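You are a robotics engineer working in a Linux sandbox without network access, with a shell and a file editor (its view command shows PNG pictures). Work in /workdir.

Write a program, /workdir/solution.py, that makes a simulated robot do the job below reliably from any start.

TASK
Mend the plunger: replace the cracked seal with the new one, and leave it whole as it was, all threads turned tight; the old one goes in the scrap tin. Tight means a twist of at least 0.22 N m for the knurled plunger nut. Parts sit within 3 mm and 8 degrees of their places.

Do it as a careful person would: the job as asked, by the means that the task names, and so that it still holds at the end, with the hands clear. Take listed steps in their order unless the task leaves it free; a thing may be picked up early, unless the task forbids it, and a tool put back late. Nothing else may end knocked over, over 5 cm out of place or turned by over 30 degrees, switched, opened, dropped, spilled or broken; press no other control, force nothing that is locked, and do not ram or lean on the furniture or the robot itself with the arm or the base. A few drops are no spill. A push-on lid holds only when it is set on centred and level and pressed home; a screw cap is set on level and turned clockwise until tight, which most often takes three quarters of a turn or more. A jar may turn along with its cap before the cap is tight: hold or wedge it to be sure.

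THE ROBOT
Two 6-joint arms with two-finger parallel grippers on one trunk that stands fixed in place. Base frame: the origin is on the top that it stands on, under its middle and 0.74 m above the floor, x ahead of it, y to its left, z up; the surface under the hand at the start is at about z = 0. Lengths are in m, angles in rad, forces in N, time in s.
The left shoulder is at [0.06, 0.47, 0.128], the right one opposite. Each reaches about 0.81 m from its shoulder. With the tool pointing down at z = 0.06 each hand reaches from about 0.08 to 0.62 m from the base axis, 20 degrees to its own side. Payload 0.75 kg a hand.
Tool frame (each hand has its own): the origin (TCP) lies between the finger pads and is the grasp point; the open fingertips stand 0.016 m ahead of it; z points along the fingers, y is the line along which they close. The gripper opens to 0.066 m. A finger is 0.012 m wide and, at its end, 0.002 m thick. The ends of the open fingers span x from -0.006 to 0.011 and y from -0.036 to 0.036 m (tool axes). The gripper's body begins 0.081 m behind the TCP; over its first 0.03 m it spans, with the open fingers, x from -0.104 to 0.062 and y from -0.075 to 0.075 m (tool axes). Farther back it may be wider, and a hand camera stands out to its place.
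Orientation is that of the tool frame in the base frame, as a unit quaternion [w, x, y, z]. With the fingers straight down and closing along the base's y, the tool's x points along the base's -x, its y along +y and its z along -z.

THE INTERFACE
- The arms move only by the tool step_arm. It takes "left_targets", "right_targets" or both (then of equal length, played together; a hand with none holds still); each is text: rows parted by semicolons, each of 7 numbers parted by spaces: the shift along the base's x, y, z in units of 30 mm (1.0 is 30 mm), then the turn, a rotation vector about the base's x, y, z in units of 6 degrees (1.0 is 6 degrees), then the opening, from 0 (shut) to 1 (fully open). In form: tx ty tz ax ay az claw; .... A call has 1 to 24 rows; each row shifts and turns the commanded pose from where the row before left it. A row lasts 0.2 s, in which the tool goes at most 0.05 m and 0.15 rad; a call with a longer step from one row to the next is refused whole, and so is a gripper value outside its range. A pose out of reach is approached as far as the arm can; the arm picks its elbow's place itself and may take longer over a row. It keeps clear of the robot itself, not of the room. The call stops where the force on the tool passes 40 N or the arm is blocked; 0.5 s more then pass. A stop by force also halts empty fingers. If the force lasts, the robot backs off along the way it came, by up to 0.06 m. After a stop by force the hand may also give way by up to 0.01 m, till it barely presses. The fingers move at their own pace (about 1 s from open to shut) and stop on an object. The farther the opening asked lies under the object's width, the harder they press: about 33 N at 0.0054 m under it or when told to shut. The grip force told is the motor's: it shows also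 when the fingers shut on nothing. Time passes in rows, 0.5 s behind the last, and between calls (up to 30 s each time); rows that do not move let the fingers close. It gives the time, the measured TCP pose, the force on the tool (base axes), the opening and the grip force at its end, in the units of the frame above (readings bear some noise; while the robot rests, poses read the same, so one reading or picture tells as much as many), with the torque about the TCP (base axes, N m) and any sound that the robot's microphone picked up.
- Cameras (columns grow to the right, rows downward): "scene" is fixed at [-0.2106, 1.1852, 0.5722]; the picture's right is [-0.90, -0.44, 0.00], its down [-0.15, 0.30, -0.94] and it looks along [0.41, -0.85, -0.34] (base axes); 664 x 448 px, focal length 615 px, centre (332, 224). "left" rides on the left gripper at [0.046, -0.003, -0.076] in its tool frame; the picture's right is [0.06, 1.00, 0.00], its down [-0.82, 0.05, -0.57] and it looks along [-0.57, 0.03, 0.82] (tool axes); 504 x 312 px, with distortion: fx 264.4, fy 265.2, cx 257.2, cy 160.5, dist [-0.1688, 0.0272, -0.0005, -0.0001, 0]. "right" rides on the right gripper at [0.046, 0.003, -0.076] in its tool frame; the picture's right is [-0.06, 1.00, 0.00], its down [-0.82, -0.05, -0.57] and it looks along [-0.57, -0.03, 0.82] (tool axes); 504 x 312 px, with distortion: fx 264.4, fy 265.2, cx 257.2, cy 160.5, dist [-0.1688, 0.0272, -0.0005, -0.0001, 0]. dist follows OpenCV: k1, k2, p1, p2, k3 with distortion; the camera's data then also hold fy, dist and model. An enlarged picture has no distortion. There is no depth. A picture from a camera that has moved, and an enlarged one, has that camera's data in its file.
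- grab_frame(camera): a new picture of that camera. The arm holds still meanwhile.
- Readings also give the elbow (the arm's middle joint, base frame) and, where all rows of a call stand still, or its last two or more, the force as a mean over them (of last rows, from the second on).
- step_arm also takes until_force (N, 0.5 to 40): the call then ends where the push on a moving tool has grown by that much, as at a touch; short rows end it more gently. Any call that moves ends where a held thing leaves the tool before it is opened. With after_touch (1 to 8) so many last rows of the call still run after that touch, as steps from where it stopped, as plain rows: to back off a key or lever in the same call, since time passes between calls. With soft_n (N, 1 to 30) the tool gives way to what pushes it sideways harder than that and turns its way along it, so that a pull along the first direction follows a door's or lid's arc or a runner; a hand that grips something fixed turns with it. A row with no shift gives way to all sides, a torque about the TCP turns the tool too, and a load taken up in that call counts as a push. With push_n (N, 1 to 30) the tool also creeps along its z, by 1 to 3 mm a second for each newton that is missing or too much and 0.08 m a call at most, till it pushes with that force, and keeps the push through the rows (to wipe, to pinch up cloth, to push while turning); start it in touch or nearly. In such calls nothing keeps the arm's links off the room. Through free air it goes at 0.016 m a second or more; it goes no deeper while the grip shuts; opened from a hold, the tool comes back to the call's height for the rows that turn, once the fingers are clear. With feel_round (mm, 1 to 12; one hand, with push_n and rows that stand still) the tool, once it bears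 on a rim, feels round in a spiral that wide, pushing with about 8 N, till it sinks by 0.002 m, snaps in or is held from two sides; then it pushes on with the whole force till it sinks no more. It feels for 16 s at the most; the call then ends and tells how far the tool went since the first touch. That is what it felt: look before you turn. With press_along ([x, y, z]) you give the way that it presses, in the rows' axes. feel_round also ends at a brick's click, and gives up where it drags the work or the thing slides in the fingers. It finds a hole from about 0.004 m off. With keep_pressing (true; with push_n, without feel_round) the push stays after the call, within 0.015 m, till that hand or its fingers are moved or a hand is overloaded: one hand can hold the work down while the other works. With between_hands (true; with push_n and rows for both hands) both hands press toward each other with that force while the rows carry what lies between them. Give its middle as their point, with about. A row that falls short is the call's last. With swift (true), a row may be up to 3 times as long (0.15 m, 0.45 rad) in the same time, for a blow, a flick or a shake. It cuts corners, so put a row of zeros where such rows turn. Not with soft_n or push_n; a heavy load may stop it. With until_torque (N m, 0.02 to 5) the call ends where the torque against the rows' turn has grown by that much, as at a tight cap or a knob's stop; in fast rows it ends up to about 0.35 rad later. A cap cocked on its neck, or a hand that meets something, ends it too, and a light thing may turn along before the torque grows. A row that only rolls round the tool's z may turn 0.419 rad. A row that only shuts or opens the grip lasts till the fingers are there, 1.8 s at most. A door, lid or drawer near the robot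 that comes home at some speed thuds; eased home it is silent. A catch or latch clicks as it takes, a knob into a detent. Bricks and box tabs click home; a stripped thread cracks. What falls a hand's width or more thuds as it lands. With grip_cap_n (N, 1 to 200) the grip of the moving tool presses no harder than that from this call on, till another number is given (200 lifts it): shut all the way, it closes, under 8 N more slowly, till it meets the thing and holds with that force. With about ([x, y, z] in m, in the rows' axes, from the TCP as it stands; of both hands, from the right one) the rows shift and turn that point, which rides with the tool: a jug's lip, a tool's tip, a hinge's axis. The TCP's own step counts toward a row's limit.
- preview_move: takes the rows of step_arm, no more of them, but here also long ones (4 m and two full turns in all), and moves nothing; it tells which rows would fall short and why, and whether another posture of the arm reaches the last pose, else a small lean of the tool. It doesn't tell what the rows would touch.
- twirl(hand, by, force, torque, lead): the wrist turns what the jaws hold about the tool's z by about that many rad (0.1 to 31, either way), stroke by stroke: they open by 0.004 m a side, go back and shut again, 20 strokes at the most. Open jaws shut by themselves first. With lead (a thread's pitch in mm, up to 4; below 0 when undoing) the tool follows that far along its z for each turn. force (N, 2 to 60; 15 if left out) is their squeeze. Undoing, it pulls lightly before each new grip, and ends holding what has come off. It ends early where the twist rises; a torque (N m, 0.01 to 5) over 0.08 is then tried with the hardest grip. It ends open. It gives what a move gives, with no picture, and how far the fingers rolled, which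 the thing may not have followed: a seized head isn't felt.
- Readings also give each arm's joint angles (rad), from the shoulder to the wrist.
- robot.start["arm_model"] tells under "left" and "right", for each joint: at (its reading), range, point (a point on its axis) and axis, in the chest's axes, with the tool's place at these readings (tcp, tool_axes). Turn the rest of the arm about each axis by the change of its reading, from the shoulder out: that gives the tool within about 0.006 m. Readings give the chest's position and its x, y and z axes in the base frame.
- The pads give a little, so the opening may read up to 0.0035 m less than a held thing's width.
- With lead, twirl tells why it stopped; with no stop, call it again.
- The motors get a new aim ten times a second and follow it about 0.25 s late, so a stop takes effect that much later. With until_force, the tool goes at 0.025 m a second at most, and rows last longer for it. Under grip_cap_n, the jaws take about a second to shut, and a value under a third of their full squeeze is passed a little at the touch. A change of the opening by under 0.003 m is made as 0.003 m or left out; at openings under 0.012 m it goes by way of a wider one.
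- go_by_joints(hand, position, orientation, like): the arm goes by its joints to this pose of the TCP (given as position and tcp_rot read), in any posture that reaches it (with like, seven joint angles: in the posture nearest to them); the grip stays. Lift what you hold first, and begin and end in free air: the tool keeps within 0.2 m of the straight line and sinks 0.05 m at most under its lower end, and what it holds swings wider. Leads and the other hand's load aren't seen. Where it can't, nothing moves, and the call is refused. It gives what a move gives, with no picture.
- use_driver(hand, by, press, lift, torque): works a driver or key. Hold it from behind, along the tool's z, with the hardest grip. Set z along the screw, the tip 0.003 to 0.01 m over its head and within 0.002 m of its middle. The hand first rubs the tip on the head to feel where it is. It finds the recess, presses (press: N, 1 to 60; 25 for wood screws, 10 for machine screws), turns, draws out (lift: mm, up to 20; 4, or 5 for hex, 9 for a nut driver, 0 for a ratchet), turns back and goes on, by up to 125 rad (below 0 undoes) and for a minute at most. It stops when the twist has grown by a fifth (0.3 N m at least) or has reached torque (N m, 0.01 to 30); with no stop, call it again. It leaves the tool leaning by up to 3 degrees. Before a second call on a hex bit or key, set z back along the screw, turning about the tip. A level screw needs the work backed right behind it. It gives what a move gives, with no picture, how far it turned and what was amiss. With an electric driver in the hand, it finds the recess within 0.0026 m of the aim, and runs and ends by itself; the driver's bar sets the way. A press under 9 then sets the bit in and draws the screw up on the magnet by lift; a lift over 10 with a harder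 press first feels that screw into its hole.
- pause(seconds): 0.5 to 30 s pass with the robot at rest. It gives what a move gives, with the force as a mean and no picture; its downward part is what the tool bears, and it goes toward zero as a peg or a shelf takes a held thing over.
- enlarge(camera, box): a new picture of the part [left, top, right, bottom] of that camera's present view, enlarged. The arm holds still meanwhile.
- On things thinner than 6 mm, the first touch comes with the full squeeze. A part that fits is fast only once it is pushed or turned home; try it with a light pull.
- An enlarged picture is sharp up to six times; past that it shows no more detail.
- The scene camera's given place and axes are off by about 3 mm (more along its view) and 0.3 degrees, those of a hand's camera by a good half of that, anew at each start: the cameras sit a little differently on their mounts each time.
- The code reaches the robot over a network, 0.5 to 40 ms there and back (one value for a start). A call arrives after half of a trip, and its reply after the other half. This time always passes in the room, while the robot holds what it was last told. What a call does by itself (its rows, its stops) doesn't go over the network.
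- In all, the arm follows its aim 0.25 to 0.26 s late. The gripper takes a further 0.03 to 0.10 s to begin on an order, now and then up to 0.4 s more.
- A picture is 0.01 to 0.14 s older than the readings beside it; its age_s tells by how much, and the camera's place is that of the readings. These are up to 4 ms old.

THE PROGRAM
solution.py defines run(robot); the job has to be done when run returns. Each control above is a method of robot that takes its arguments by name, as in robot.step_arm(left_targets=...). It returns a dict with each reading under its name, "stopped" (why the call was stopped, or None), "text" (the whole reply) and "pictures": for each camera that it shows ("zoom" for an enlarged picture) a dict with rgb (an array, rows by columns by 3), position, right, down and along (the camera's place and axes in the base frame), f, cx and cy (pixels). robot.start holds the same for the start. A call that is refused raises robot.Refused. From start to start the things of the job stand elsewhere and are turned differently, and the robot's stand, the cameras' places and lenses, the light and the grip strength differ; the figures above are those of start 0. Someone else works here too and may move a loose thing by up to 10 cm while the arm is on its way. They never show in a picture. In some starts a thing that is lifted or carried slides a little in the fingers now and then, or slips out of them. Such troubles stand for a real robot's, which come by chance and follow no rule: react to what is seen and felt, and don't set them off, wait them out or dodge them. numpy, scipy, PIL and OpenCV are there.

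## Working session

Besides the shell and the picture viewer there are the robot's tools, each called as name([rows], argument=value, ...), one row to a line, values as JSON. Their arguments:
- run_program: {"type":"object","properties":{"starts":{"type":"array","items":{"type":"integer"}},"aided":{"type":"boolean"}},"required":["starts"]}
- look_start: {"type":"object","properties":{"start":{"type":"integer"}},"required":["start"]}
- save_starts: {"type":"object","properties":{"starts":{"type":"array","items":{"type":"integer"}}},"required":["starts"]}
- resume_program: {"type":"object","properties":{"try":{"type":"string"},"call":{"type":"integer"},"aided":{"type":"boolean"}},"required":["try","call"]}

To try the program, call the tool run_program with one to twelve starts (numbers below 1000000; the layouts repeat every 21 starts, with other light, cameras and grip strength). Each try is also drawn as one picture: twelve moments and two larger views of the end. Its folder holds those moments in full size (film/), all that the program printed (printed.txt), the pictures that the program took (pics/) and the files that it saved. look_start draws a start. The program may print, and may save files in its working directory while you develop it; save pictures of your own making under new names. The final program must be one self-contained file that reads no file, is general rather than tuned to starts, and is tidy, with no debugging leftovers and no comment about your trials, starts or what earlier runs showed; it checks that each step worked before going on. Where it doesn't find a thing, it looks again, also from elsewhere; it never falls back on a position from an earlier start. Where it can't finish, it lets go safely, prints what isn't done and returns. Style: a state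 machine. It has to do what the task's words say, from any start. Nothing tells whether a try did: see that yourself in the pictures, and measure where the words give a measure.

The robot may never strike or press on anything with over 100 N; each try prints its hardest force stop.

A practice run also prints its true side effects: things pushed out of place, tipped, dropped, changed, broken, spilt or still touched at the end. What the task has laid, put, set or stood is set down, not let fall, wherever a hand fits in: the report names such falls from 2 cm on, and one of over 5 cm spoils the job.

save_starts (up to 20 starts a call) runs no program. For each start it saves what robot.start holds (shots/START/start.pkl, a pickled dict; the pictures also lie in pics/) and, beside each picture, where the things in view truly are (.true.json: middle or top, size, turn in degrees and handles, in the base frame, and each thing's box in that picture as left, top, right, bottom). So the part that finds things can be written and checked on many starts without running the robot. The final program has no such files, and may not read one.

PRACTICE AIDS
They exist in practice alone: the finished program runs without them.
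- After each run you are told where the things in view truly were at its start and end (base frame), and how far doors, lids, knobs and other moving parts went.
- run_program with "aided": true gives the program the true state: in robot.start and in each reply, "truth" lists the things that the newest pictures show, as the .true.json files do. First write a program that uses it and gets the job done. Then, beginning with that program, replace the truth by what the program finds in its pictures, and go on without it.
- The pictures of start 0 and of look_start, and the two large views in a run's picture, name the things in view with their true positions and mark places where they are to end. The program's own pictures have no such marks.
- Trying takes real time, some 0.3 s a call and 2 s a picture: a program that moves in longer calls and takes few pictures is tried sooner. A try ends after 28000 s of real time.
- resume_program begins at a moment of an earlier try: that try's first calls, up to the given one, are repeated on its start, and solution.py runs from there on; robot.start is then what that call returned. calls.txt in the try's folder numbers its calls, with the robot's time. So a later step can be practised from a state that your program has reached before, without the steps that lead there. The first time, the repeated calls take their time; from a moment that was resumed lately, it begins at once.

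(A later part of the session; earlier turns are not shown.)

```bash
cd /workdir; cat dev/find.py dev/arm.py dev/hand.py
```

```text
# ---------------------------------------------------------------- finding things on the table

HUES = {"grey": (0.0, 0.04), "table": (-0.09, -0.24), "wood": (0.25, -0.41),
        "orange": (0.47, -0.58), "red": (0.68, -0.22), "brass": (0.25, -0.95)}
TOP = np.array([[0.0, -0.45], [0.60, 0.72]])


def on_top(points, margin=0.0):
    return np.all((points[..., :2] > TOP[0] - margin) & (points[..., :2] < TOP[1] + margin), axis=-1)


def hue_names(hues):
    """The nearest named colour for each pair log(red / green), log(blue / green)."""
    gaps = ((hues[..., None, :] - np.array(list(HUES.values()), np.float32)) ** 2).sum(-1)
    return np.array(list(HUES))[gaps.argmin(-1)]


class Plan:
    """A picture laid flat on the level plane at height z."""

    def __init__(self, view, z, area, step):
        x, y = np.meshgrid(*(np.arange(low, high, step) for low, high in np.transpose(area)), indexing="ij")
        self.view, self.points = view, np.stack([x, y, np.full(x.shape, z)], -1)
        local = apply(inv(view.eye), self.points)
        self.pixels = view.pixels(local)
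        distance = np.linalg.norm(local, axis=-1)
        self.seen = view.shows(self.pixels) & (local[..., 2] > 0.5 * distance) & (view.eye[2, 3] - z > 0.2 * distance)

    def colours(self):
        return hue_names(self.view.sample(self.view.hues, self.pixels))

    def brightness(self):
        return self.view.sample(self.view.smooth, self.pixels).mean(-1)

    def grain(self):
        """The edges' directions as complex numbers of twice their angle, up to 1 long."""
        tones = self.view.sample(self.view.tones, self.pixels)
        slope = cv2.Sobel(tones, -1, 0, 1) / 4 + 1j * cv2.Sobel(tones, -1, 1, 0) / 4
        inside = cv2.erode(self.seen.astype(np.uint8), np.ones((3, 3)))
        return (slope ** 2).sum(-1) / ((np.abs(slope) ** 2).sum(-1) + 12.0 ** 2) * inside


def correlate(image, kernel):
    return cv2.filter2D(image.astype(np.float32), -1, kernel.astype(np.float32), borderType=cv2.BORDER_CONSTANT)


def disc(radius, step):
    """A square of offsets round a middle, as complex numbers."""
    span = np.arange(-int(radius / step), int(radius / step) + 1) * step
    return span[:, None] + 1j * span[None]


def find_square(view, colour, half, z):
    """How well (0 to 1) a square of this colour shows in the picture, and its pose."""
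    step = 3 * MM
    plan = Plan(view, z, TOP, step)
    colours, brightness = plan.colours(), plan.brightness()
    alike, table = colours == colour, plan.seen & (colours == "table")
    if colour == "grey" and table.any():
        alike &= brightness < 1.6 * np.median(brightness[table])
    votes, best = np.where(alike, 1.0, -1.0) * plan.seen, (0.0, np.eye(4))
    for yaw in np.arange(0, 90, 4) * DEG:
        offsets = disc(1.5 * (half + 0.02), step) * np.exp(-1j * yaw)
        out = np.maximum(np.abs(offsets.real), np.abs(offsets.imag)) - half
        inner, outer = (out < 0) & (out > -0.03), (out > 0) & (out < 0.02)
        scores = correlate(votes + 0.6 * plan.seen, inner / inner.sum() - 0.7 * outer / outer.sum()) / 1.88
        at = np.unravel_index(scores.argmax(), scores.shape)
        if scores[at] > best[0]:
            best = float(scores[at]), frame(plan.points[at] * [1, 1, 0], rot(UP * yaw))
    return best


def find_shape(view, shape, spot, reach, rotations=None):
    """For each rotation: how well the shape's edges show at rest within reach of a spot, and its pose there."""
    step, half, level, eye = 1.25 * MM, 44, spot[2] + 0.012, view.eye[:3, 3]
    span = (int(reach / step) + half) * step
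    plan = Plan(view, level, [spot[:2] - span, spot[:2] + span + step / 2], step)
    grain = plan.grain()
    grain = cv2.GaussianBlur(np.dstack([grain.real, grain.imag]).astype(np.float32), (0, 0), 0.7)
    if np.abs(grain).max() < 0.25:
        return []

    def cast(points):
        flat = eye + (points - eye) * ((level - eye[2]) / (points[:, 2] - eye[2]))[:, None] - spot
        return (flat[:, 0] + 1j * flat[:, 1]) / step

    found = []
    for rotation in rotations or shape.attitudes(eye - spot):
        pose = shape.resting(spot, rotation)
        own_eye = apply(inv(pose), eye)
        points, tangents, _ = shape.edges(own_eye)
        keep = ~shape.hides(points, own_eye)
        cells = cast(apply(pose, points[keep]))
        across = np.exp(2j * np.angle(1j * (cast(apply(pose, (points + tangents * 1e-4)[keep])) - cells)))
        at = np.clip(np.rint([cells.real, cells.imag]).astype(int) + half, 0, 2 * half)
        kernel = np.zeros((2 * half + 1, 2 * half + 1, 2), np.float32)
        weights = shares(cells, 1.6)
        across *= weights / np.sqrt(weights.sum())
        np.add.at(kernel, tuple(at), np.c_[across.real, across.imag])
        scores = cv2.matchTemplate(grain, kernel, cv2.TM_CCORR)
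        row, column = np.unravel_index(scores.argmax(), scores.shape)
        shift = (plan.points[row + half, column + half] - spot) * [1, 1, 0]
        found.append((float(scores[row, column]), frame(shift) @ pose))
    return sorted(found, key=lambda match: -match[0])


def fit_shape(view, shape, spot, reach):
    """The best fit of a shape that lies within reach of a spot, whichever way up."""
    tiles = int(np.ceil(reach / (0.12 * np.linalg.norm(view.eye[:3, 3] - spot))))
    span = (np.arange(tiles) * 2 + 1 - tiles) * reach / tiles
    matches = [match for shift in itertools.product(span, span, (2 * MM, 13 * MM))
               for match in find_shape(view, shape, spot * [1, 1, 0] + shift, reach / tiles)]
    matches.sort(key=lambda match: -match[0])
    flat = [pose for _, pose in matches if abs(pose[2, 2]) > 0.9]
    lying = [pose for _, pose in matches if abs(pose[2, 2]) < 0.9]
    fits = [PartFit(view, shape, pose) for pose in flat[:8] + lying[:8]]
    return max(fits, key=lambda fit: fit.evidence, default=None)


class Table:
    """Where the table has been seen to be bare."""

    STEP = 4 * MM

    def __init__(self):
        self.bare = None

    def note(self, view):
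        plan = Plan(view, 0.0, TOP, self.STEP)
        if self.bare is None:
            self.bare, self.points = np.zeros(plan.seen.shape, bool), plan.points
        self.bare[plan.seen] = (plan.colours() == "table")[plan.seen]

    def room(self, taken):
        """Each place's distance from the nearest thing; taken lists more of them (middle, radius)."""
        bare = cv2.medianBlur(self.bare.astype(np.uint8), 3)
        room = cv2.distanceTransform(np.pad(bare, 1), cv2.DIST_L2, 5)[1:-1, 1:-1] * self.STEP
        for middle, radius in taken:
            room = np.minimum(room, np.linalg.norm(self.points[..., :2] - middle[:2], axis=-1) - radius)
        return room


class Clutter:
    """The known things on the table, as upright blocks with rounded corners."""

    def __init__(self):
        self.blocks = []

    def add(self, pose, top, radius, half=(0, 0)):
        self.blocks.append((inv(pose)[:2], top, radius, np.array(half)))

    def heights(self, points, margin):
        """How high the things stand within a margin of each point."""
        heights = np.zeros(points.shape[:-1])
        for back, top, radius, half in self.blocks:
            out = np.maximum(np.abs(points @ back[:, :3].T + back[:, 3]) - half, 0)
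            heights = np.maximum(heights, top * (np.hypot(out[..., 0], out[..., 1]) < radius + margin))
        return heights

    def depths(self, poses, points, margin, floor=0.0):
        """For each pose, how far it would have to rise for these points to clear everything."""
        placed = np.array([apply(pose, points) for pose in poses])
        return (np.maximum(self.heights(placed, margin), floor) - placed[..., 2]).max(-1)


# ---------------------------------------------------------------- one arm

class Setback(Exception):
    """A step did not work: the job takes stock and tries again."""


class Arm:
    """Moves one arm by its readings, and leads each joint across the dead band of its friction."""

    JOINTS = [0, 1, 3, 4, 5, 6]
    SLACK = np.array([0.8, 1.5, 1.5, 1.5, 1.5, 4.0]) * 0.001
    LEAST_ELBOW, LEAST_WRIST = 0.62, 0.35

    def __init__(self, robot, name):
        self.robot, self.name = robot, name
        start, model = robot.start, robot.start["arm_model"][name]
        chest = frame(start["chest position"], np.array(start["chest axes"]).T)
        self.home = np.array(model["at"])[self.JOINTS]
        self.limits = np.array(model["range"])[self.JOINTS]
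        self.limits[[2, 4], 0] = self.LEAST_ELBOW, self.LEAST_WRIST
        self.axes = unit(np.array(model["axis"])[self.JOINTS] @ chest[:3, :3].T)
        self.points = apply(chest, np.array(model["point"])[self.JOINTS])
        tool = Rotation.from_matrix(np.array(model["tool_axes"]).T).as_matrix()
        self.home_pose = chest @ frame(model["tcp"], tool)
        self.note(start)
        self.trim = np.zeros(6)
        self.aim = self.q + self.sag(self.q)
        self.opening = 1.0

    def note(self, reply):
        self.reply = reply
        self.q = np.array(reply[self.name + "_joint angles"])[self.JOINTS]
        self.pose = frame(reply[self.name + "_position"], self.forward(self.q)[0][:3, :3])
        self.gap = reply[self.name + "_finger_gap"]

    def forward(self, q):
        """The tool's pose and the Jacobian at these joint angles."""
        pose, axes, points = np.eye(4), [], []
        for axis, point, change in zip(self.axes, self.points, q - self.home):
            axes.append(pose[:3, :3] @ axis)
            points.append(apply(pose, point))
            turn = rot(axis * change)
            pose = pose @ frame(point - turn @ point, turn)
        pose = pose @ self.home_pose
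        return pose, np.hstack([np.cross(axes, pose[:3, 3] - np.array(points)), axes]).T

    def solve(self, pose, q):
        """The joint angles near q for a pose; at the end of the arm's reach the tool leans."""
        weights, (low, high) = np.array([1, 1, 1, 0.03, 0.03, 0.03]), self.limits.T
        for _ in range(30):
            now, jacobian = self.forward(q)
            miss = np.r_[pose[:3, 3] - now[:3, 3], rotvec(pose[:3, :3] @ now[:3, :3].T)] * weights
            step = np.linalg.lstsq(jacobian * weights[:, None], miss, rcond=1e-4)[0]
            stuck = ((q <= low) & (step < 0)) | ((q >= high) & (step > 0))
            if stuck.any():
                step = np.linalg.lstsq(jacobian * weights[:, None] * ~stuck, miss, rcond=1e-4)[0]
            q = np.clip(q + step / max(1, np.abs(step).max() / 0.3), low, high)
            if np.abs(step).max() < 1e-5:
                break
        return q

    def reach(self, position):
        return float(np.linalg.norm(np.asarray(position)[:2] - self.points[0, :2]))

    def bearing(self, position):
        way = np.asarray(position)[:2] - self.points[0, :2]
        return float(np.arctan2(way[1], way[0]))

    def joints(self, pose):
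        """The joint angles for a pose in the arm's usual posture."""
        bearing, sense = self.bearing(pose[:3, 3]), self.axes[0, 2]
        roll = wrap(bearing - np.arctan2(-pose[0, 1], pose[1, 1]))
        return self.solve(pose, np.array([sense * bearing, 0.4, 1.3, 0, 1.3, sense * roll]))

    def manages(self, pose):
        if self.reach(pose[:3, 3]) > 0.7:
            return False
        q = self.joints(pose)
        distance, angle = apart(self.forward(q)[0], pose)
        return distance < MM and angle < DEG and q[4] > self.LEAST_WRIST + 0.2 and abs(q[5]) < 2.75

    def sag(self, q):
        """How far the aim lies from a joint that friction does not hold either way."""
        return np.array([0, -51 * self.reach(self.forward(q)[0][:3, 3]), -8, 0, 0, 0]) * 0.001 + self.trim

    def band(self):
        """Half the dead band of each joint; the shoulder's grows with the reach."""
        return np.array([2.2, 38 * self.reach(self.pose[:3, 3]), 6, 4, 4.5, 3]) * 0.001

    def lead(self):
        return self.aim - self.q - self.sag(self.q)

    def send(self, aims, turn_most=0.145, **options):
        """Plays joint aims as rows."""
        rows, before = [], self.forward(self.aim)[0]
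        for aim in aims:
            after = self.forward(aim)[0]
            shift, turn = after[:3, 3] - before[:3, 3], rotvec(after[:3, :3] @ before[:3, :3].T)
            count = int(max(np.linalg.norm(shift) / 0.048, np.linalg.norm(turn) / turn_most)) + 1
            row = np.r_[shift / 0.03 / count, turn / (6 * DEG) / count, self.opening]
            rows += [" ".join(f"{value:.5f}" for value in row)] * count
            before = after
        for first in range(0, len(rows), 24):
            text = ";".join(rows[first:first + 24])
            self.note(self.robot.step_arm(**{self.name + "_targets": text}, **options))
            if self.reply["stopped"]:
                break
        self.aim = self.q.copy() if self.reply["stopped"] else np.array(aims[-1])
        if self.reply["stopped"] and "until_torque" not in options:
            raise Setback(self.reply["stopped"])
        return self.reply

    def jump(self, position):
        """Goes through free air to a place, fingers down; after that the aim is known exactly."""
        like = self.robot.start[self.name + "_joint angles"]
        self.note(self.robot.go_by_joints(hand=self.name, position=[float(value) for value in position],
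                                          orientation=[0, 0, 1, 0], like=like))
        self.aim, self.trim = self.solve(frame(position, attitude()), self.q), np.zeros(6)

    def follow(self, path, free=True):
        """Drives the joints along a path. In free air, a lag beyond the dead band trims the aims."""
        band = self.band()
        resting, aims = self.q, []
        lead = np.clip(self.lead(), -band, band)
        for q in path:
            driven = np.abs(q - resting) > self.SLACK
            lead = np.where(driven, np.sign(q - resting) * band, lead)
            resting = np.where(driven, q, resting)
            aims.append(resting + lead + self.sag(q))
        was = self.q
        self.send(aims)
        if free:
            if np.linalg.norm((self.forward(resting)[0] - self.pose)[:3, 3]) > 0.03:
                self.aim = self.q + self.sag(self.q)
                raise Setback("the arm did not get where it was sent")
            lag = self.lead()
            excess = np.where(np.abs(self.q - was) > 0.01, lag - lead, lag - np.clip(lag, -band, band))
            self.trim = np.clip(self.trim + excess, -0.06, 0.06)

    def move(self, *goals, pace=0.035, free=True):
        """Goes straight from pose to pose, as the arm reads them, by pace m a row."""
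        start, path = self.pose, [self.q]
        origin = self.forward(self.q)[0][:3, 3] - start[:3, 3]
        for goal in goals:
            shift, turn = goal[:3, 3] - start[:3, 3], rotvec(goal[:3, :3] @ start[:3, :3].T)
            count = int(max(np.linalg.norm(shift) / pace, np.linalg.norm(turn) / 0.12)) + 1
            for part in np.arange(1, count + 1) / count:
                pose = frame(origin + start[:3, 3] + shift * part, rot(turn * part) @ start[:3, :3])
                path.append(self.solve(pose, path[-1]))
            start = goal
        self.follow(path[1:], free)

    def roll(self, angle, step=0.4, **options):
        """Turns only the wrist's last joint, to this angle."""
        turn = angle - self.aim[5]
        count = int(abs(turn) / step) + 1
        aims = [self.aim + np.eye(6)[5] * turn * part for part in np.arange(1, count + 1) / count]
        return self.send(aims, 0.41, **options)

    def miss(self, goal):
        return np.r_[goal[:3, 3] - self.pose[:3, 3], rotvec(goal[:3, :3] @ self.pose[:3, :3].T)]

    def settle(self, goal, across, height=1.2 * MM):
        """Trims the pose, mostly with the light joints, till it is that near the goal or will come no nearer."""
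        trim = self.trim
        for _ in range(7):
            miss = self.miss(goal)
            level = np.linalg.norm(miss[3:]) < 1.0 * DEG
            if np.hypot(*miss[:2]) < across and abs(miss[2]) < height and level:
                return
            if np.linalg.norm(miss[:3]) > 6 * MM or not level:
                self.move(goal)
            else:
                ease = np.array([2, 10 if abs(miss[2]) > 0.8 * height else 0, 0, 10, 10, 10]) * 0.001
                scale = np.array([0.3 * MM, 0.3 * MM, 0.6 * MM, DEG, DEG, DEG])
                slopes = self.forward(self.q)[1] * ease / scale[:, None]
                step = np.linalg.solve(slopes.T @ slopes + np.eye(6), slopes.T @ (miss / scale))
                self.follow([self.q + ease * step])
            self.trim = np.clip(self.trim, trim - 0.01, trim + 0.01)

    def grip(self, gap):
        self.opening = float(np.clip(gap / 0.066, 0, 1))
        self.send([self.aim])


# ---------------------------------------------------------------- one hand

TIP = 15.5 * MM
PAD = np.array([2.5, 0, 10.5]) * MM
CLOSE, WIDE = [100, 0, 410, 192], None


def tool_points(gap):
    """Points on the fingers, their tips first, and some millimetres outside the gripper's body and the wrist."""
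    points = [(3.75 + across * (5.25 + 0.18 * back), side * (gap / 2 / MM + out * min(2.5 + 0.52 * back, 42)),
               TIP / MM - back) for back in (0, 8, 16, 26, 38, 52, 66, 80)
              for across in (-1, 0, 1) for out in (0, 0.5, 1) for side in (-1, 1)]
    points += [(x, y, z) for x in np.linspace(-110, 68, 13) for y in np.linspace(-81, 81, 12) for z in (-75, -111)]
    points += [(x, y, z) for x in (-45, 0, 45) for y in (-45, 0, 45) for z in range(-140, -270, -40)]
    return np.array(points) * MM


def around(point, rotation, pad=PAD):
    """The tool's pose with its pads either side of a point."""
    return frame(point - rotation @ pad, rotation)


class Hand(Arm):
    """An arm with its camera, its load, and what pictures have shown of the errors in its readings."""

    def __init__(self, robot, name, rest):
        super().__init__(robot, name)
        view = View(robot.start["pictures"][name])
        self.rest = np.array(rest)
        self.given = inv(view.pose) @ self.pose
        self.mount = Fit(view, finger_edges(self.gap), self.given, [3 * MM] * 3 + [0.002] * 3, 12).pose
        self.offsets, self.rise = np.zeros(6), 0.0
        self.stand = self.load = self.hold = None
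        self.hold_seen = True

    def place(self):
        """The tool's true pose."""
        return frame(self.pose[:3, 3] + UP * self.rise, self.forward(self.q + self.offsets)[0][:3, :3])

    def yaw(self):
        place = self.place()
        return float(np.arctan2(-place[0, 1], place[1, 1]))

    def reading(self, pose):
        """What the arm reads when its tool truly has this pose."""
        position = pose[:3, 3] - UP * self.rise
        q = self.joints(frame(position, pose[:3, :3]))
        error = self.forward(q + self.offsets)[0][:3, :3] @ self.forward(q)[0][:3, :3].T
        return frame(position, error.T @ pose[:3, :3])

    def learn(self, view, seen):
        """The stand is upright on the table: seeing it gives the tool's true tilt and height."""
        tool, stand = self.place(), view.eye @ seen
        level = swing(stand[:3, 2], UP)
        offset = level @ (stand[:3, 3] - tool[:3, 3])
        self.offsets[3:] += np.linalg.solve(self.forward(self.q + self.offsets)[1][3:, 3:], rotvec(level))
        self.rise = -offset[2] - self.pose[2, 3]
        self.stand = frame((tool[:3, 3] + offset) * [1, 1, 0], level @ stand[:3, :3])
        view.eye = self.place() @ inv(self.mount)

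    def look(self, box=CLOSE):
        """A new picture, with the fingers masked; so is the load, once its pose in them is measured."""
        if box is WIDE:
            view = View(self.robot.grab_frame(camera=self.name)["pictures"][self.name])
        else:
            view = View(self.robot.enlarge(camera=self.name, box=box)["pictures"]["zoom"])
        self.pose = frame((view.pose @ self.given)[:3, 3], self.pose[:3, :3])
        view.eye = self.place() @ inv(self.mount)
        for side in (-1, 1):
            view.cover(apply(self.mount, finger_hull(self.gap, side)), 0.008 * view.focal[0])
        if self.load:
            self.inspect(view)
            view.cover(apply(self.mount @ self.hold, self.load.shape.hull()), 0.012 * view.focal[0])
        return view

    def inspect(self, view):
        """Measures how the load sits in the fingers."""
        if not self.holds():
            raise Setback(f"the {self.load.name} is no longer in the fingers")
        pinch = UP * apply(inv(self.hold), PAD)[2]
        pinched = apply(self.hold, pinch) * [1, 0, 1]
        spread = [3 * MM, 0.7 * MM, 3 * MM, 0.012, 0.06, 1e-5]
        for turns, least in (([0, -8, 8, -17, 17, -28, 28], 0.6), ([-40, 40, -55, 55, -70, 70, -90, 90], 0.7)):
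            poses = [self.mount @ frame(pinched + deeper * UP, FLIP @ turned(0, self.pitch() + turn * DEG))
                     @ frame(-pinch) for turn in turns for deeper in (0, -4 * MM, 4 * MM)]
            fit = best_fit(view, self.load.shape, poses, spread, (0.005, 0.12), pinch)
            self.hold_seen = fit.support > least
            if self.hold_seen:
                self.hold = inv(self.mount) @ fit.pose
                return

    def pitch(self):
        """The load's tilt when the fingers point straight down."""
        return tilt_of(FLIP @ self.hold[:3, :3], 0)

    def holds(self):
        return self.gap > 0.015

    def take(self, part):
        """Shuts the fingers on a part."""
        self.grip(0)
        if all(abs(self.gap + 1.5 * MM - width) > 4 * MM for _, width in (part.neck, part.waist)):
            raise Setback(f"the fingers missed the {part.name}")
        self.load, self.hold = part, inv(self.place()) @ part.pose
        self.hold = frame(self.hold[:3, 3] * [1, 0, 1], FLIP @ turned(0, self.pitch()))
        self.hold_seen = True

    def release(self):
        self.load = None
        self.grip(self.gap + 11 * MM)

    def carrying(self, pose):
        """The tool's pose when the load has this one."""
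        return pose @ inv(self.hold)

    def go(self, pose, **options):
        self.move(self.reading(pose), **options)

    def lift(self, height, **options):
        """Goes straight up or down till the tool's origin is at this height."""
        pose = self.pose.copy()
        pose[2, 3] = height - self.rise
        self.move(pose, **options)

    def points_of_tool(self):
        load = [apply(self.hold, self.load.shape.hull())] if self.load else []
        return np.vstack([tool_points(self.gap)] + load)

    def travel(self, goal, clutter, **options):
        """Goes up, across by the joints as high as the things on the way call for, and down."""
        goal = self.reading(goal)
        if np.linalg.norm((goal - self.pose)[:2, 3]) < 0.012 and apart(goal, self.pose)[1] < 0.2:
            return self.move(goal, **options)
        change = self.joints(goal) - self.q
        count = int(max(np.linalg.norm((goal - self.pose)[:2, 3]) / 0.033, np.abs(change).max() / 0.14)) + 2
        way = self.q + np.outer(np.linspace(0, 1, count), change)
        stops = np.array([self.forward(q)[0] for q in way])
        places = [frame(stop[:3, 3] + UP * self.rise, self.forward(q + self.offsets)[0][:3, :3])
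                  for stop, q in zip(stops, way)]
        heights = stops[:, 2, 3] + clutter.depths(places, self.points_of_tool(), 0.02, 0.035) + 0.014
        heights = np.maximum(maximum_filter1d(heights, 3), stops[:, 2, 3])
        stops[:, 2, 3] = np.minimum(np.maximum.accumulate(heights), np.maximum.accumulate(heights[::-1])[::-1])
        self.move(*stops, goal, **options)

    def face_ahead(self):
        """Unwinds the wrist till the camera looks away from the shoulder."""
        self.roll(0)
```

```bash
cd /workdir; sed -n 1,400p dev/job.py
```

```text
# ---------------------------------------------------------------- the job

ROD_TOP = 0.129
NUT_FREE = 0.1276
PITCH = 2 * MM
SWING = 2.8
BEARS, STRAINS, TIGHT = 0.16, 0.24, 0.47
LEANS = np.array([-32, -24, -16, -8, 0, 8, 16, 24, 32, 42, 52]) * DEG
BACK_OFF = frame(UP * -0.042)


class Part:
    """A ring of the plunger, with sizes given in mm; its seat is its foot's height on the rod.

    Upright it is held by its neck, otherwise by its waist: each a height over its foot, and the width there.
    """

    def __init__(self, name, shape, colour, seat, neck, waist=None, either_way=False):
        self.name, self.shape, self.colour, self.either_way = name, shape, colour, either_way
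        self.seat = self.height = seat * MM
        self.neck, self.waist = np.array(neck) * MM, np.array(waist or neck) * MM
        self.pose, self.lost, self.tried = np.eye(4), False, []

    def seated(self):
        return abs(self.height - self.seat) < 3.5 * MM

    def spot(self):
        return self.shape.spot(self.pose)

    def flat(self):
        return abs(self.pose[2, 2]) > np.cos(12 * DEG)

    def ready(self):
        return self.flat() and (self.pose[2, 2] > 0 or self.either_way)

    def askew(self, tilt):
        """How far a tilt is from one in which the part can be used."""
        return wrap(2 * tilt) / 2 if self.either_way else wrap(tilt)

    def righting(self, pitch):
        """The tool's lean that takes the part as far toward upright as it goes near the table."""
        return float(np.clip(-self.askew(pitch), LEANS[0], LEANS[-1]))

    def grasp(self):
        return self.neck if self.pose[2, 2] > 0.7 else self.waist

    def gripping(self, rotation):
        """The tool's pose round the part, with the fingertips off the ground."""
        pose = around(apply(self.pose, UP * self.grasp()[0]), rotation)
        tips = apply(pose, [(-1.5 * MM, 0, TIP), (9 * MM, 0, TIP)])[:, 2].min()
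        return frame(UP * max(0, self.spot()[2] + 4 * MM - tips)) @ pose

    def lose(self, position):
        self.pose, self.lost, self.tried = frame(position * [1, 1, 0]), True, []


class Job:
    """The state machine: each state is a method that returns the next one."""

    MOST_SETBACKS, MOST_STATES = 14, 170

    def __init__(self, robot):
        self.robot = robot
        self.left = self.hand = Hand(robot, "left", (0.22, 0.36, 0.24))
        self.right = Hand(robot, "right", (0.2, -0.32, 0.26))
        self.old = Part("cracked seal", SEAL, "grey", 56, (9, 51), either_way=True)
        self.new = Part("new seal", SEAL, "orange", 56, (12, 51), (9, 51))
        self.nut = Part("nut", NUT, "grey", 115, (8, 34))
        kept = [Part("spacer", SPACER, "brass", 60, (20, 40), (13, 40)), Part("upper seal", SEAL, "orange", 86, (9, 51)),
                Part("follower", FOLLOWER, "brass", 90, (19.5, 28), (5, 40)), self.nut]
        self.stack, self.mended = [self.old] + kept, [self.new] + kept
        self.new.lose(np.array([0.35, 0.38, 0]))
        self.table = Table()
        self.part = self.tin = None
        self.tight = self.binned = False

    def run(self, state):
        setbacks = 0
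        for count in itertools.count():
            if state is None:
                return
            if setbacks > self.MOST_SETBACKS or count > self.MOST_STATES:
                state = self.give_up
            try:
                state = state()
            except (Setback, self.robot.Refused) as setback:
                print(f"Setback in {state.__name__}: {setback}")
                setbacks += 1
                state = None if state == self.give_up else self.recover

    # ------------------------------------------------------------ states

    def survey(self):
        self.right.jump(self.right.rest)
        self.left.jump((0.14, 0.1, 0.24))
        self.find_stand()
        return self.choose

    def choose(self):
        """Picks the next step from where the parts are."""
        in_order = self.stack == self.mended[:len(self.stack)]
        in_order = in_order and all(part.seated() or part is self.nut for part in self.stack)
        wanted = (self.mended[len(self.stack):] + [self.old])[0] if in_order else None
        if self.hand.load:
            if self.hand.load is not wanted or self.hand is not self.worker(wanted) or not self.sits_well():
                return self.put_aside
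            return self.put_in_tin if wanted is self.old else self.thread_on
        for part in self.loose():
            if part.lost or not part.ready():
                self.part = part
                return self.search if part.lost else self.fetch
        if not in_order:
            return self.undo_nut if self.stack[-1] is self.nut else self.lift_off
        if wanted is self.old and not self.tight:
            return self.tighten
        self.part = wanted
        return self.finish if self.binned else self.fetch

    def search(self):
        """Looks over the table for the part in work, first round where it was last."""
        part = self.part
        for hand, pose in self.viewpoints(part.spot(), (self.left, self.right)):
            self.use(hand)
            self.travel(pose)
            view = self.look(WIDE)
            if any(self.identify(self.look(view.box(spot, 0.11)), part, spot) for spot in self.candidates(view, part)):
                if self.confirm(part, hand) is not None:
                    return self.choose
        raise Setback(f"the {part.name} is not to be seen within reach")

    def undo_nut(self):
        """Turns the nut off its thread; the last stroke begins well before the end and goes past it."""
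        hand, nut = self.use(self.left), self.nut
        self.part, self.tight = nut, False
        self.hover()
        for stroke in range(16):
            before = nut.height
            self.take_nut(-SWING)
            to_go = (NUT_FREE - (nut.height + before) / 2) / PITCH * 2 * np.pi
            off_thread = stroke % 4 == 3 and nut.height < nut.seat + 2 * MM
            turn = 2 * SWING if to_go < 3.8 else min(2 * SWING, to_go - 2.2)
            hand.roll(turn - SWING)
            nut.height = min(nut.height + turn / (2 * np.pi) * PITCH, NUT_FREE)
            if (to_go < 3.8 or off_thread) and self.nut_comes_off():
                self.stack.pop()
                hand.face_ahead()
                return self.choose
            hand.load = None
        raise Setback("the nut does not come off")

    def lift_off(self):
        hand, part = self.use(self.left), self.stack[-1]
        self.part = part
        hand.grip(part.neck[1] + 16 * MM)
        if not self.on_rod(self.hover(), part):
            raise Setback(f"the {part.name} does not show on the rod")
        self.reach_for(around(self.on_axis(part.neck[0], part.pose)[:3, 3], self.at_rod(part)))
        hand.take(part)
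        hand.go(hand.carrying(self.on_axis(ROD_TOP + 0.014)), pace=0.01, free=False)
        self.stack.pop()
        return self.choose

    def put_aside(self):
        """Sets the load down on a bare place, as near upright as the hand can turn it."""
        hand, part = self.hand, self.hand.load
        for _ in range(4):
            rest = self.plan_rest(self.free_spots(part))
            spot = part.shape.spot(rest)
            self.travel(frame(spot + UP * 0.095, attitude(np.arctan2(-rest[0, 1], rest[1, 1]))))
            self.look()
            if self.room_at(spot, part) > part.shape.radius() + 0.012:
                break
        self.set_down(self.plan_rest([(0, spot)]))
        self.confirm(part, hand)
        return self.choose

    def fetch(self):
        """Picks up the part in work; where its own hand cannot, the other one does and hands it on by the table."""
        part = self.part
        worker = self.worker(part)
        if part is self.old and self.tin is None and self.plan_grip(part, worker)[0] is worker:
            self.use(worker)
            self.find_tin()
        grip = self.confirm(part, worker)
        self.binned = part is self.old and bool(part.tried) and self.in_tin(part)
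        if grip is None or self.binned:
            return self.choose
        hand = self.hand
        part.tried.append(grip)
        self.reach_for(grip, height=2 * MM)
        hand.take(part)
        hand.lift(hand.place()[2, 3] + 0.03, pace=0.015, free=False)
        self.look()
        return self.choose

    def thread_on(self):
        """Brings the load's hole over the rod and lowers it to its seat, or the nut to its thread."""
        hand, part = self.hand, self.hand.load
        self.hover()
        for _ in range(6):
            if not self.line_up():
                return self.put_aside
            if self.start_nut() if part is self.nut else self.slip_over():
                break
            hand.go(hand.carrying(self.on_axis(ROD_TOP + 0.008, yaw=hand.yaw())), pace=0.01, free=False)
            hand.face_ahead()
        else:
            raise Setback(f"the {part.name} does not go onto the rod")
        if part is not self.nut:
            seat = self.on_axis(part.seat - 3 * MM, frame(self.foot() * [1, 1, 0]))
            hand.go(hand.carrying(seat), pace=0.01, free=False)
        part.height = max(part.seat, self.foot()[2])
        self.stack.append(part)
        hand.release()
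        if part is not self.nut and not self.on_rod(self.hover(), part):
            raise Setback(f"the {part.name} does not show on the rod")
        return self.choose

    def tighten(self):
        """Runs the nut down its thread; the last of the way goes in steps, with the twist read after each."""
        hand, nut = self.use(self.left), self.nut
        self.part = nut
        if apart(hand.place(), self.on_axis(nut.height))[0] > 0.03:
            self.hover()
        for _ in range(12):
            self.take_nut(SWING)
            hand.lift(hand.place()[2, 3] - 2 * MM, free=False)
            free = (nut.height - nut.seat) / PITCH * 2 * np.pi - 3.2
            stiff = free > 0.3 and hand.roll(max(SWING - free, -SWING), until_torque=BEARS)["stopped"]
            tight = not stiff and self.pull_tight()
            nut.height = max(nut.seat, nut.height - (SWING - hand.q[5]) / (2 * np.pi) * PITCH)
            hand.release()
            if tight or stiff:
                if not self.on_rod(self.hover(), nut):
                    raise Setback("the nut does not show on the rod")
                self.tight = tight and nut.seated()
                return self.choose if nut.seated() else self.undo_nut
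        return self.undo_nut

    def put_in_tin(self):
        hand, part = self.hand, self.hand.load
        if self.tin is None:
            self.find_tin()
        for _ in range(5):
            middle = self.tin[:3, 3]
            self.travel(frame(UP * 0.05) @ hand.carrying(self.plan_rest([(0, middle)])))
            if not self.sight_tin(self.look(WIDE), self.tin):
                self.find_tin()
            elif np.linalg.norm(self.tin[:3, 3] - middle) < 0.012:
                break
        else:
            raise Setback("the scrap tin does not show from above")
        self.set_down(self.plan_rest([(0, self.tin[:3, 3] + UP * 4 * MM)]))
        self.binned = self.confirm(part, hand) is not None and self.in_tin(part)
        return self.choose

    def recover(self):
        """Gets the hand clear, and finds out whether the part in work is held, on the rod or lost."""
        hand, part = self.hand, self.part
        hand.note(self.robot.pause(seconds=1.0))
        place = hand.place()
        at_rod = hand.stand is not None and np.linalg.norm((place - hand.stand)[:2, 3]) < 0.04 and place[2, 3] > 0.06
        if hand.load and not hand.holds():
            hand.load.lose(place[:3, 3])
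        if not hand.holds() or not hand.load or hand.load in self.stack:
            hand.load = None
            hand.grip(0.066)
        hand.lift(max(place[2, 3], ROD_TOP + 0.05 if at_rod else 0.09), pace=0.015, free=False)
        if abs(hand.q[3]) < 0.2:
            hand.face_ahead()
        self.travel(self.outlook(hand, place[:3, 3]), free=False)
        hand.jump(hand.pose[:3, 3] + UP * 0.01)
        if self.left.stand is None:
            return self.survey
        if at_rod and part and not hand.load and (part.lost or part in self.stack):
            self.stack = [other for other in self.stack if other is not part] + [part]
            part.lost = not self.on_rod(self.hover(), part)
            if part.lost:
                self.stack.pop().lose(hand.stand[:3, 3])
        return self.choose

    def finish(self):
        self.retire()
        print("Done: the new seal is in, the nut is tight and the cracked seal lies in the tin.")

    def give_up(self):
        """Tells what is left to do, sets down what is held and takes the hand away."""
        undone = [f"fit the {part.name}" for part in self.mended if part not in self.stack]
        undone += ["tighten the nut"] * (not self.tight) + ["put the cracked seal in the tin"] * (not self.binned)
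        print("Not done:", ", ".join(undone))
        hand = self.hand
        if hand.load and hand.load not in self.stack and hand.holds():
            self.set_down(self.plan_rest(self.free_spots(hand.load)))
        hand.load = None
        hand.grip(0.066)
        self.retire()

    # ------------------------------------------------------------ sharing out the work

    def worker(self, part):
        return self.right if part is self.old else self.left

    def other(self, hand):
        return self.left if hand is self.right else self.right

    def travel(self, pose, **options):
        self.hand.travel(pose, self.clutter(), **options)

    def retire(self):
        self.travel(frame(self.hand.rest, attitude()), free=False)

    def use(self, hand):
        """Makes this the working hand, with the other out of its way."""
        if hand is not self.hand:
            self.retire()
            self.hand = hand
        if hand.stand is None:
            self.find_stand()
        return hand

    # ------------------------------------------------------------ the plunger

    def stand(self):
        return self.hand.stand if self.hand.stand is not None else self.other(self.hand).stand

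    def plunger(self, parts):
        shape = STAND
        for part in parts:
            shape = shape.plus(part.shape, part.height)
        return shape

    def on_axis(self, height, base=None, yaw=None):
        """An upright pose at a height over the stand's middle or another base, turned away from the shoulder."""
        foot = (self.stand() if base is None else base)[:3, 3]
        return frame(foot + UP * height, turned(self.hand.bearing(self.stand()[:3, 3]) if yaw is None else yaw))

    def rod_lean(self, part):
        """The tool's lean at the rod: none, unless that is near the end of the arm's reach."""
        beyond = self.left.reach(self.stand()[:3, 3]) - 0.53
        return 0.0 if part is self.nut else float(np.clip(5 * beyond, 0, 0.25))

    def at_rod(self, part):
        return attitude(self.hand.bearing(self.stand()[:3, 3]), self.rod_lean(part))

    def foot(self):
        return (self.hand.place() @ self.hand.hold)[:3, 3]

    def sits_well(self):
        hand, part = self.hand, self.hand.load
        askew = abs(part.askew(hand.pitch() + self.rod_lean(part)))
        return hand.hold_seen and askew < (4.5 if part is self.nut else 13) * DEG

    # ------------------------------------------------------------ looking

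    def look(self, box=CLOSE):
        view = self.hand.look(box)
        self.table.note(view)
        return view

    def outlook(self, hand, point, turn=0.0, distance=0.15):
        """A pose from which the camera shows a point on the table, facing away from the shoulder or turned by so much."""
        bearing = hand.bearing(point)
        point = hand.points[0] * [1, 1, 0] + turned(bearing) @ [np.clip(hand.reach(point), 0.33, 0.62), 0, 0.21]
        return frame(point, attitude(bearing + turn)) @ frame([distance, 0, 0])

    def viewpoints(self, near, hands):
        """Hands and their poses to search from, those that best show this point first."""
        clutter, options = self.clutter(tall=True), []
        for hand in hands:
            points = [near] + [hand.points[0] + turned(bearing * DEG) @ [reach, 0, 0]
                               for bearing in range(-80, 81, 32) for reach in (0.33, 0.51)]
            for point, turn in itertools.product(points, (0, -1, 1)):
                pose = self.outlook(hand, point, turn)
                clear = pose[0, 3] > 0.08 and clutter.depths([pose], tool_points(0.066), 0)[0] < 0
                if clear and on_top(point, 0.1) and hand.manages(pose):
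                    cost = np.linalg.norm((point - near)[:2]) + 0.25 * (hand is not self.hand) + 0.2 * abs(turn)
                    options.append((cost, hand, pose))
        return [option[1:] for option in sorted(options, key=lambda option: option[0])]

    def find_stand(self):
        """Looks for the stand's plate, from elsewhere when need be, and fits the whole stand there."""
        hand, known = self.hand, self.stand()
        near = np.array([0.4, 0.1, 0]) if known is None else known[:3, 3]
        poses = [None if known is None else self.outlook(hand, near, 0, 0.19)]
        poses += [pose for _, pose in self.viewpoints(near, [hand])]
        for count in range(10):
            pose = poses.pop(0) if poses else None
            if pose is not None:
                self.travel(pose)
            view = self.look(WIDE)
            score, square = find_square(view, "grey", 0.07, 0.014)
            if score < 0.3:
                continue
            shape, spread = self.plunger(self.stack), [0.02, 0.02, 0.01, 0.06, 0.06, 0.1]
            fit = best_fit(view, shape, [inv(view.eye) @ square], spread, (0.03, 0.03), UP * 0.03)
            quarters = [fit.pose @ frame(rotation=turned(quarter * np.pi / 2)) for quarter in range(4)]
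            fit = max((Fit(view, shape, pose, spread, 4, UP * 0.03) for pose in quarters), key=lambda fit: fit.support)
            if fit.support > (0.75 if count < 4 else 0.65) and fit.count > 300:
```

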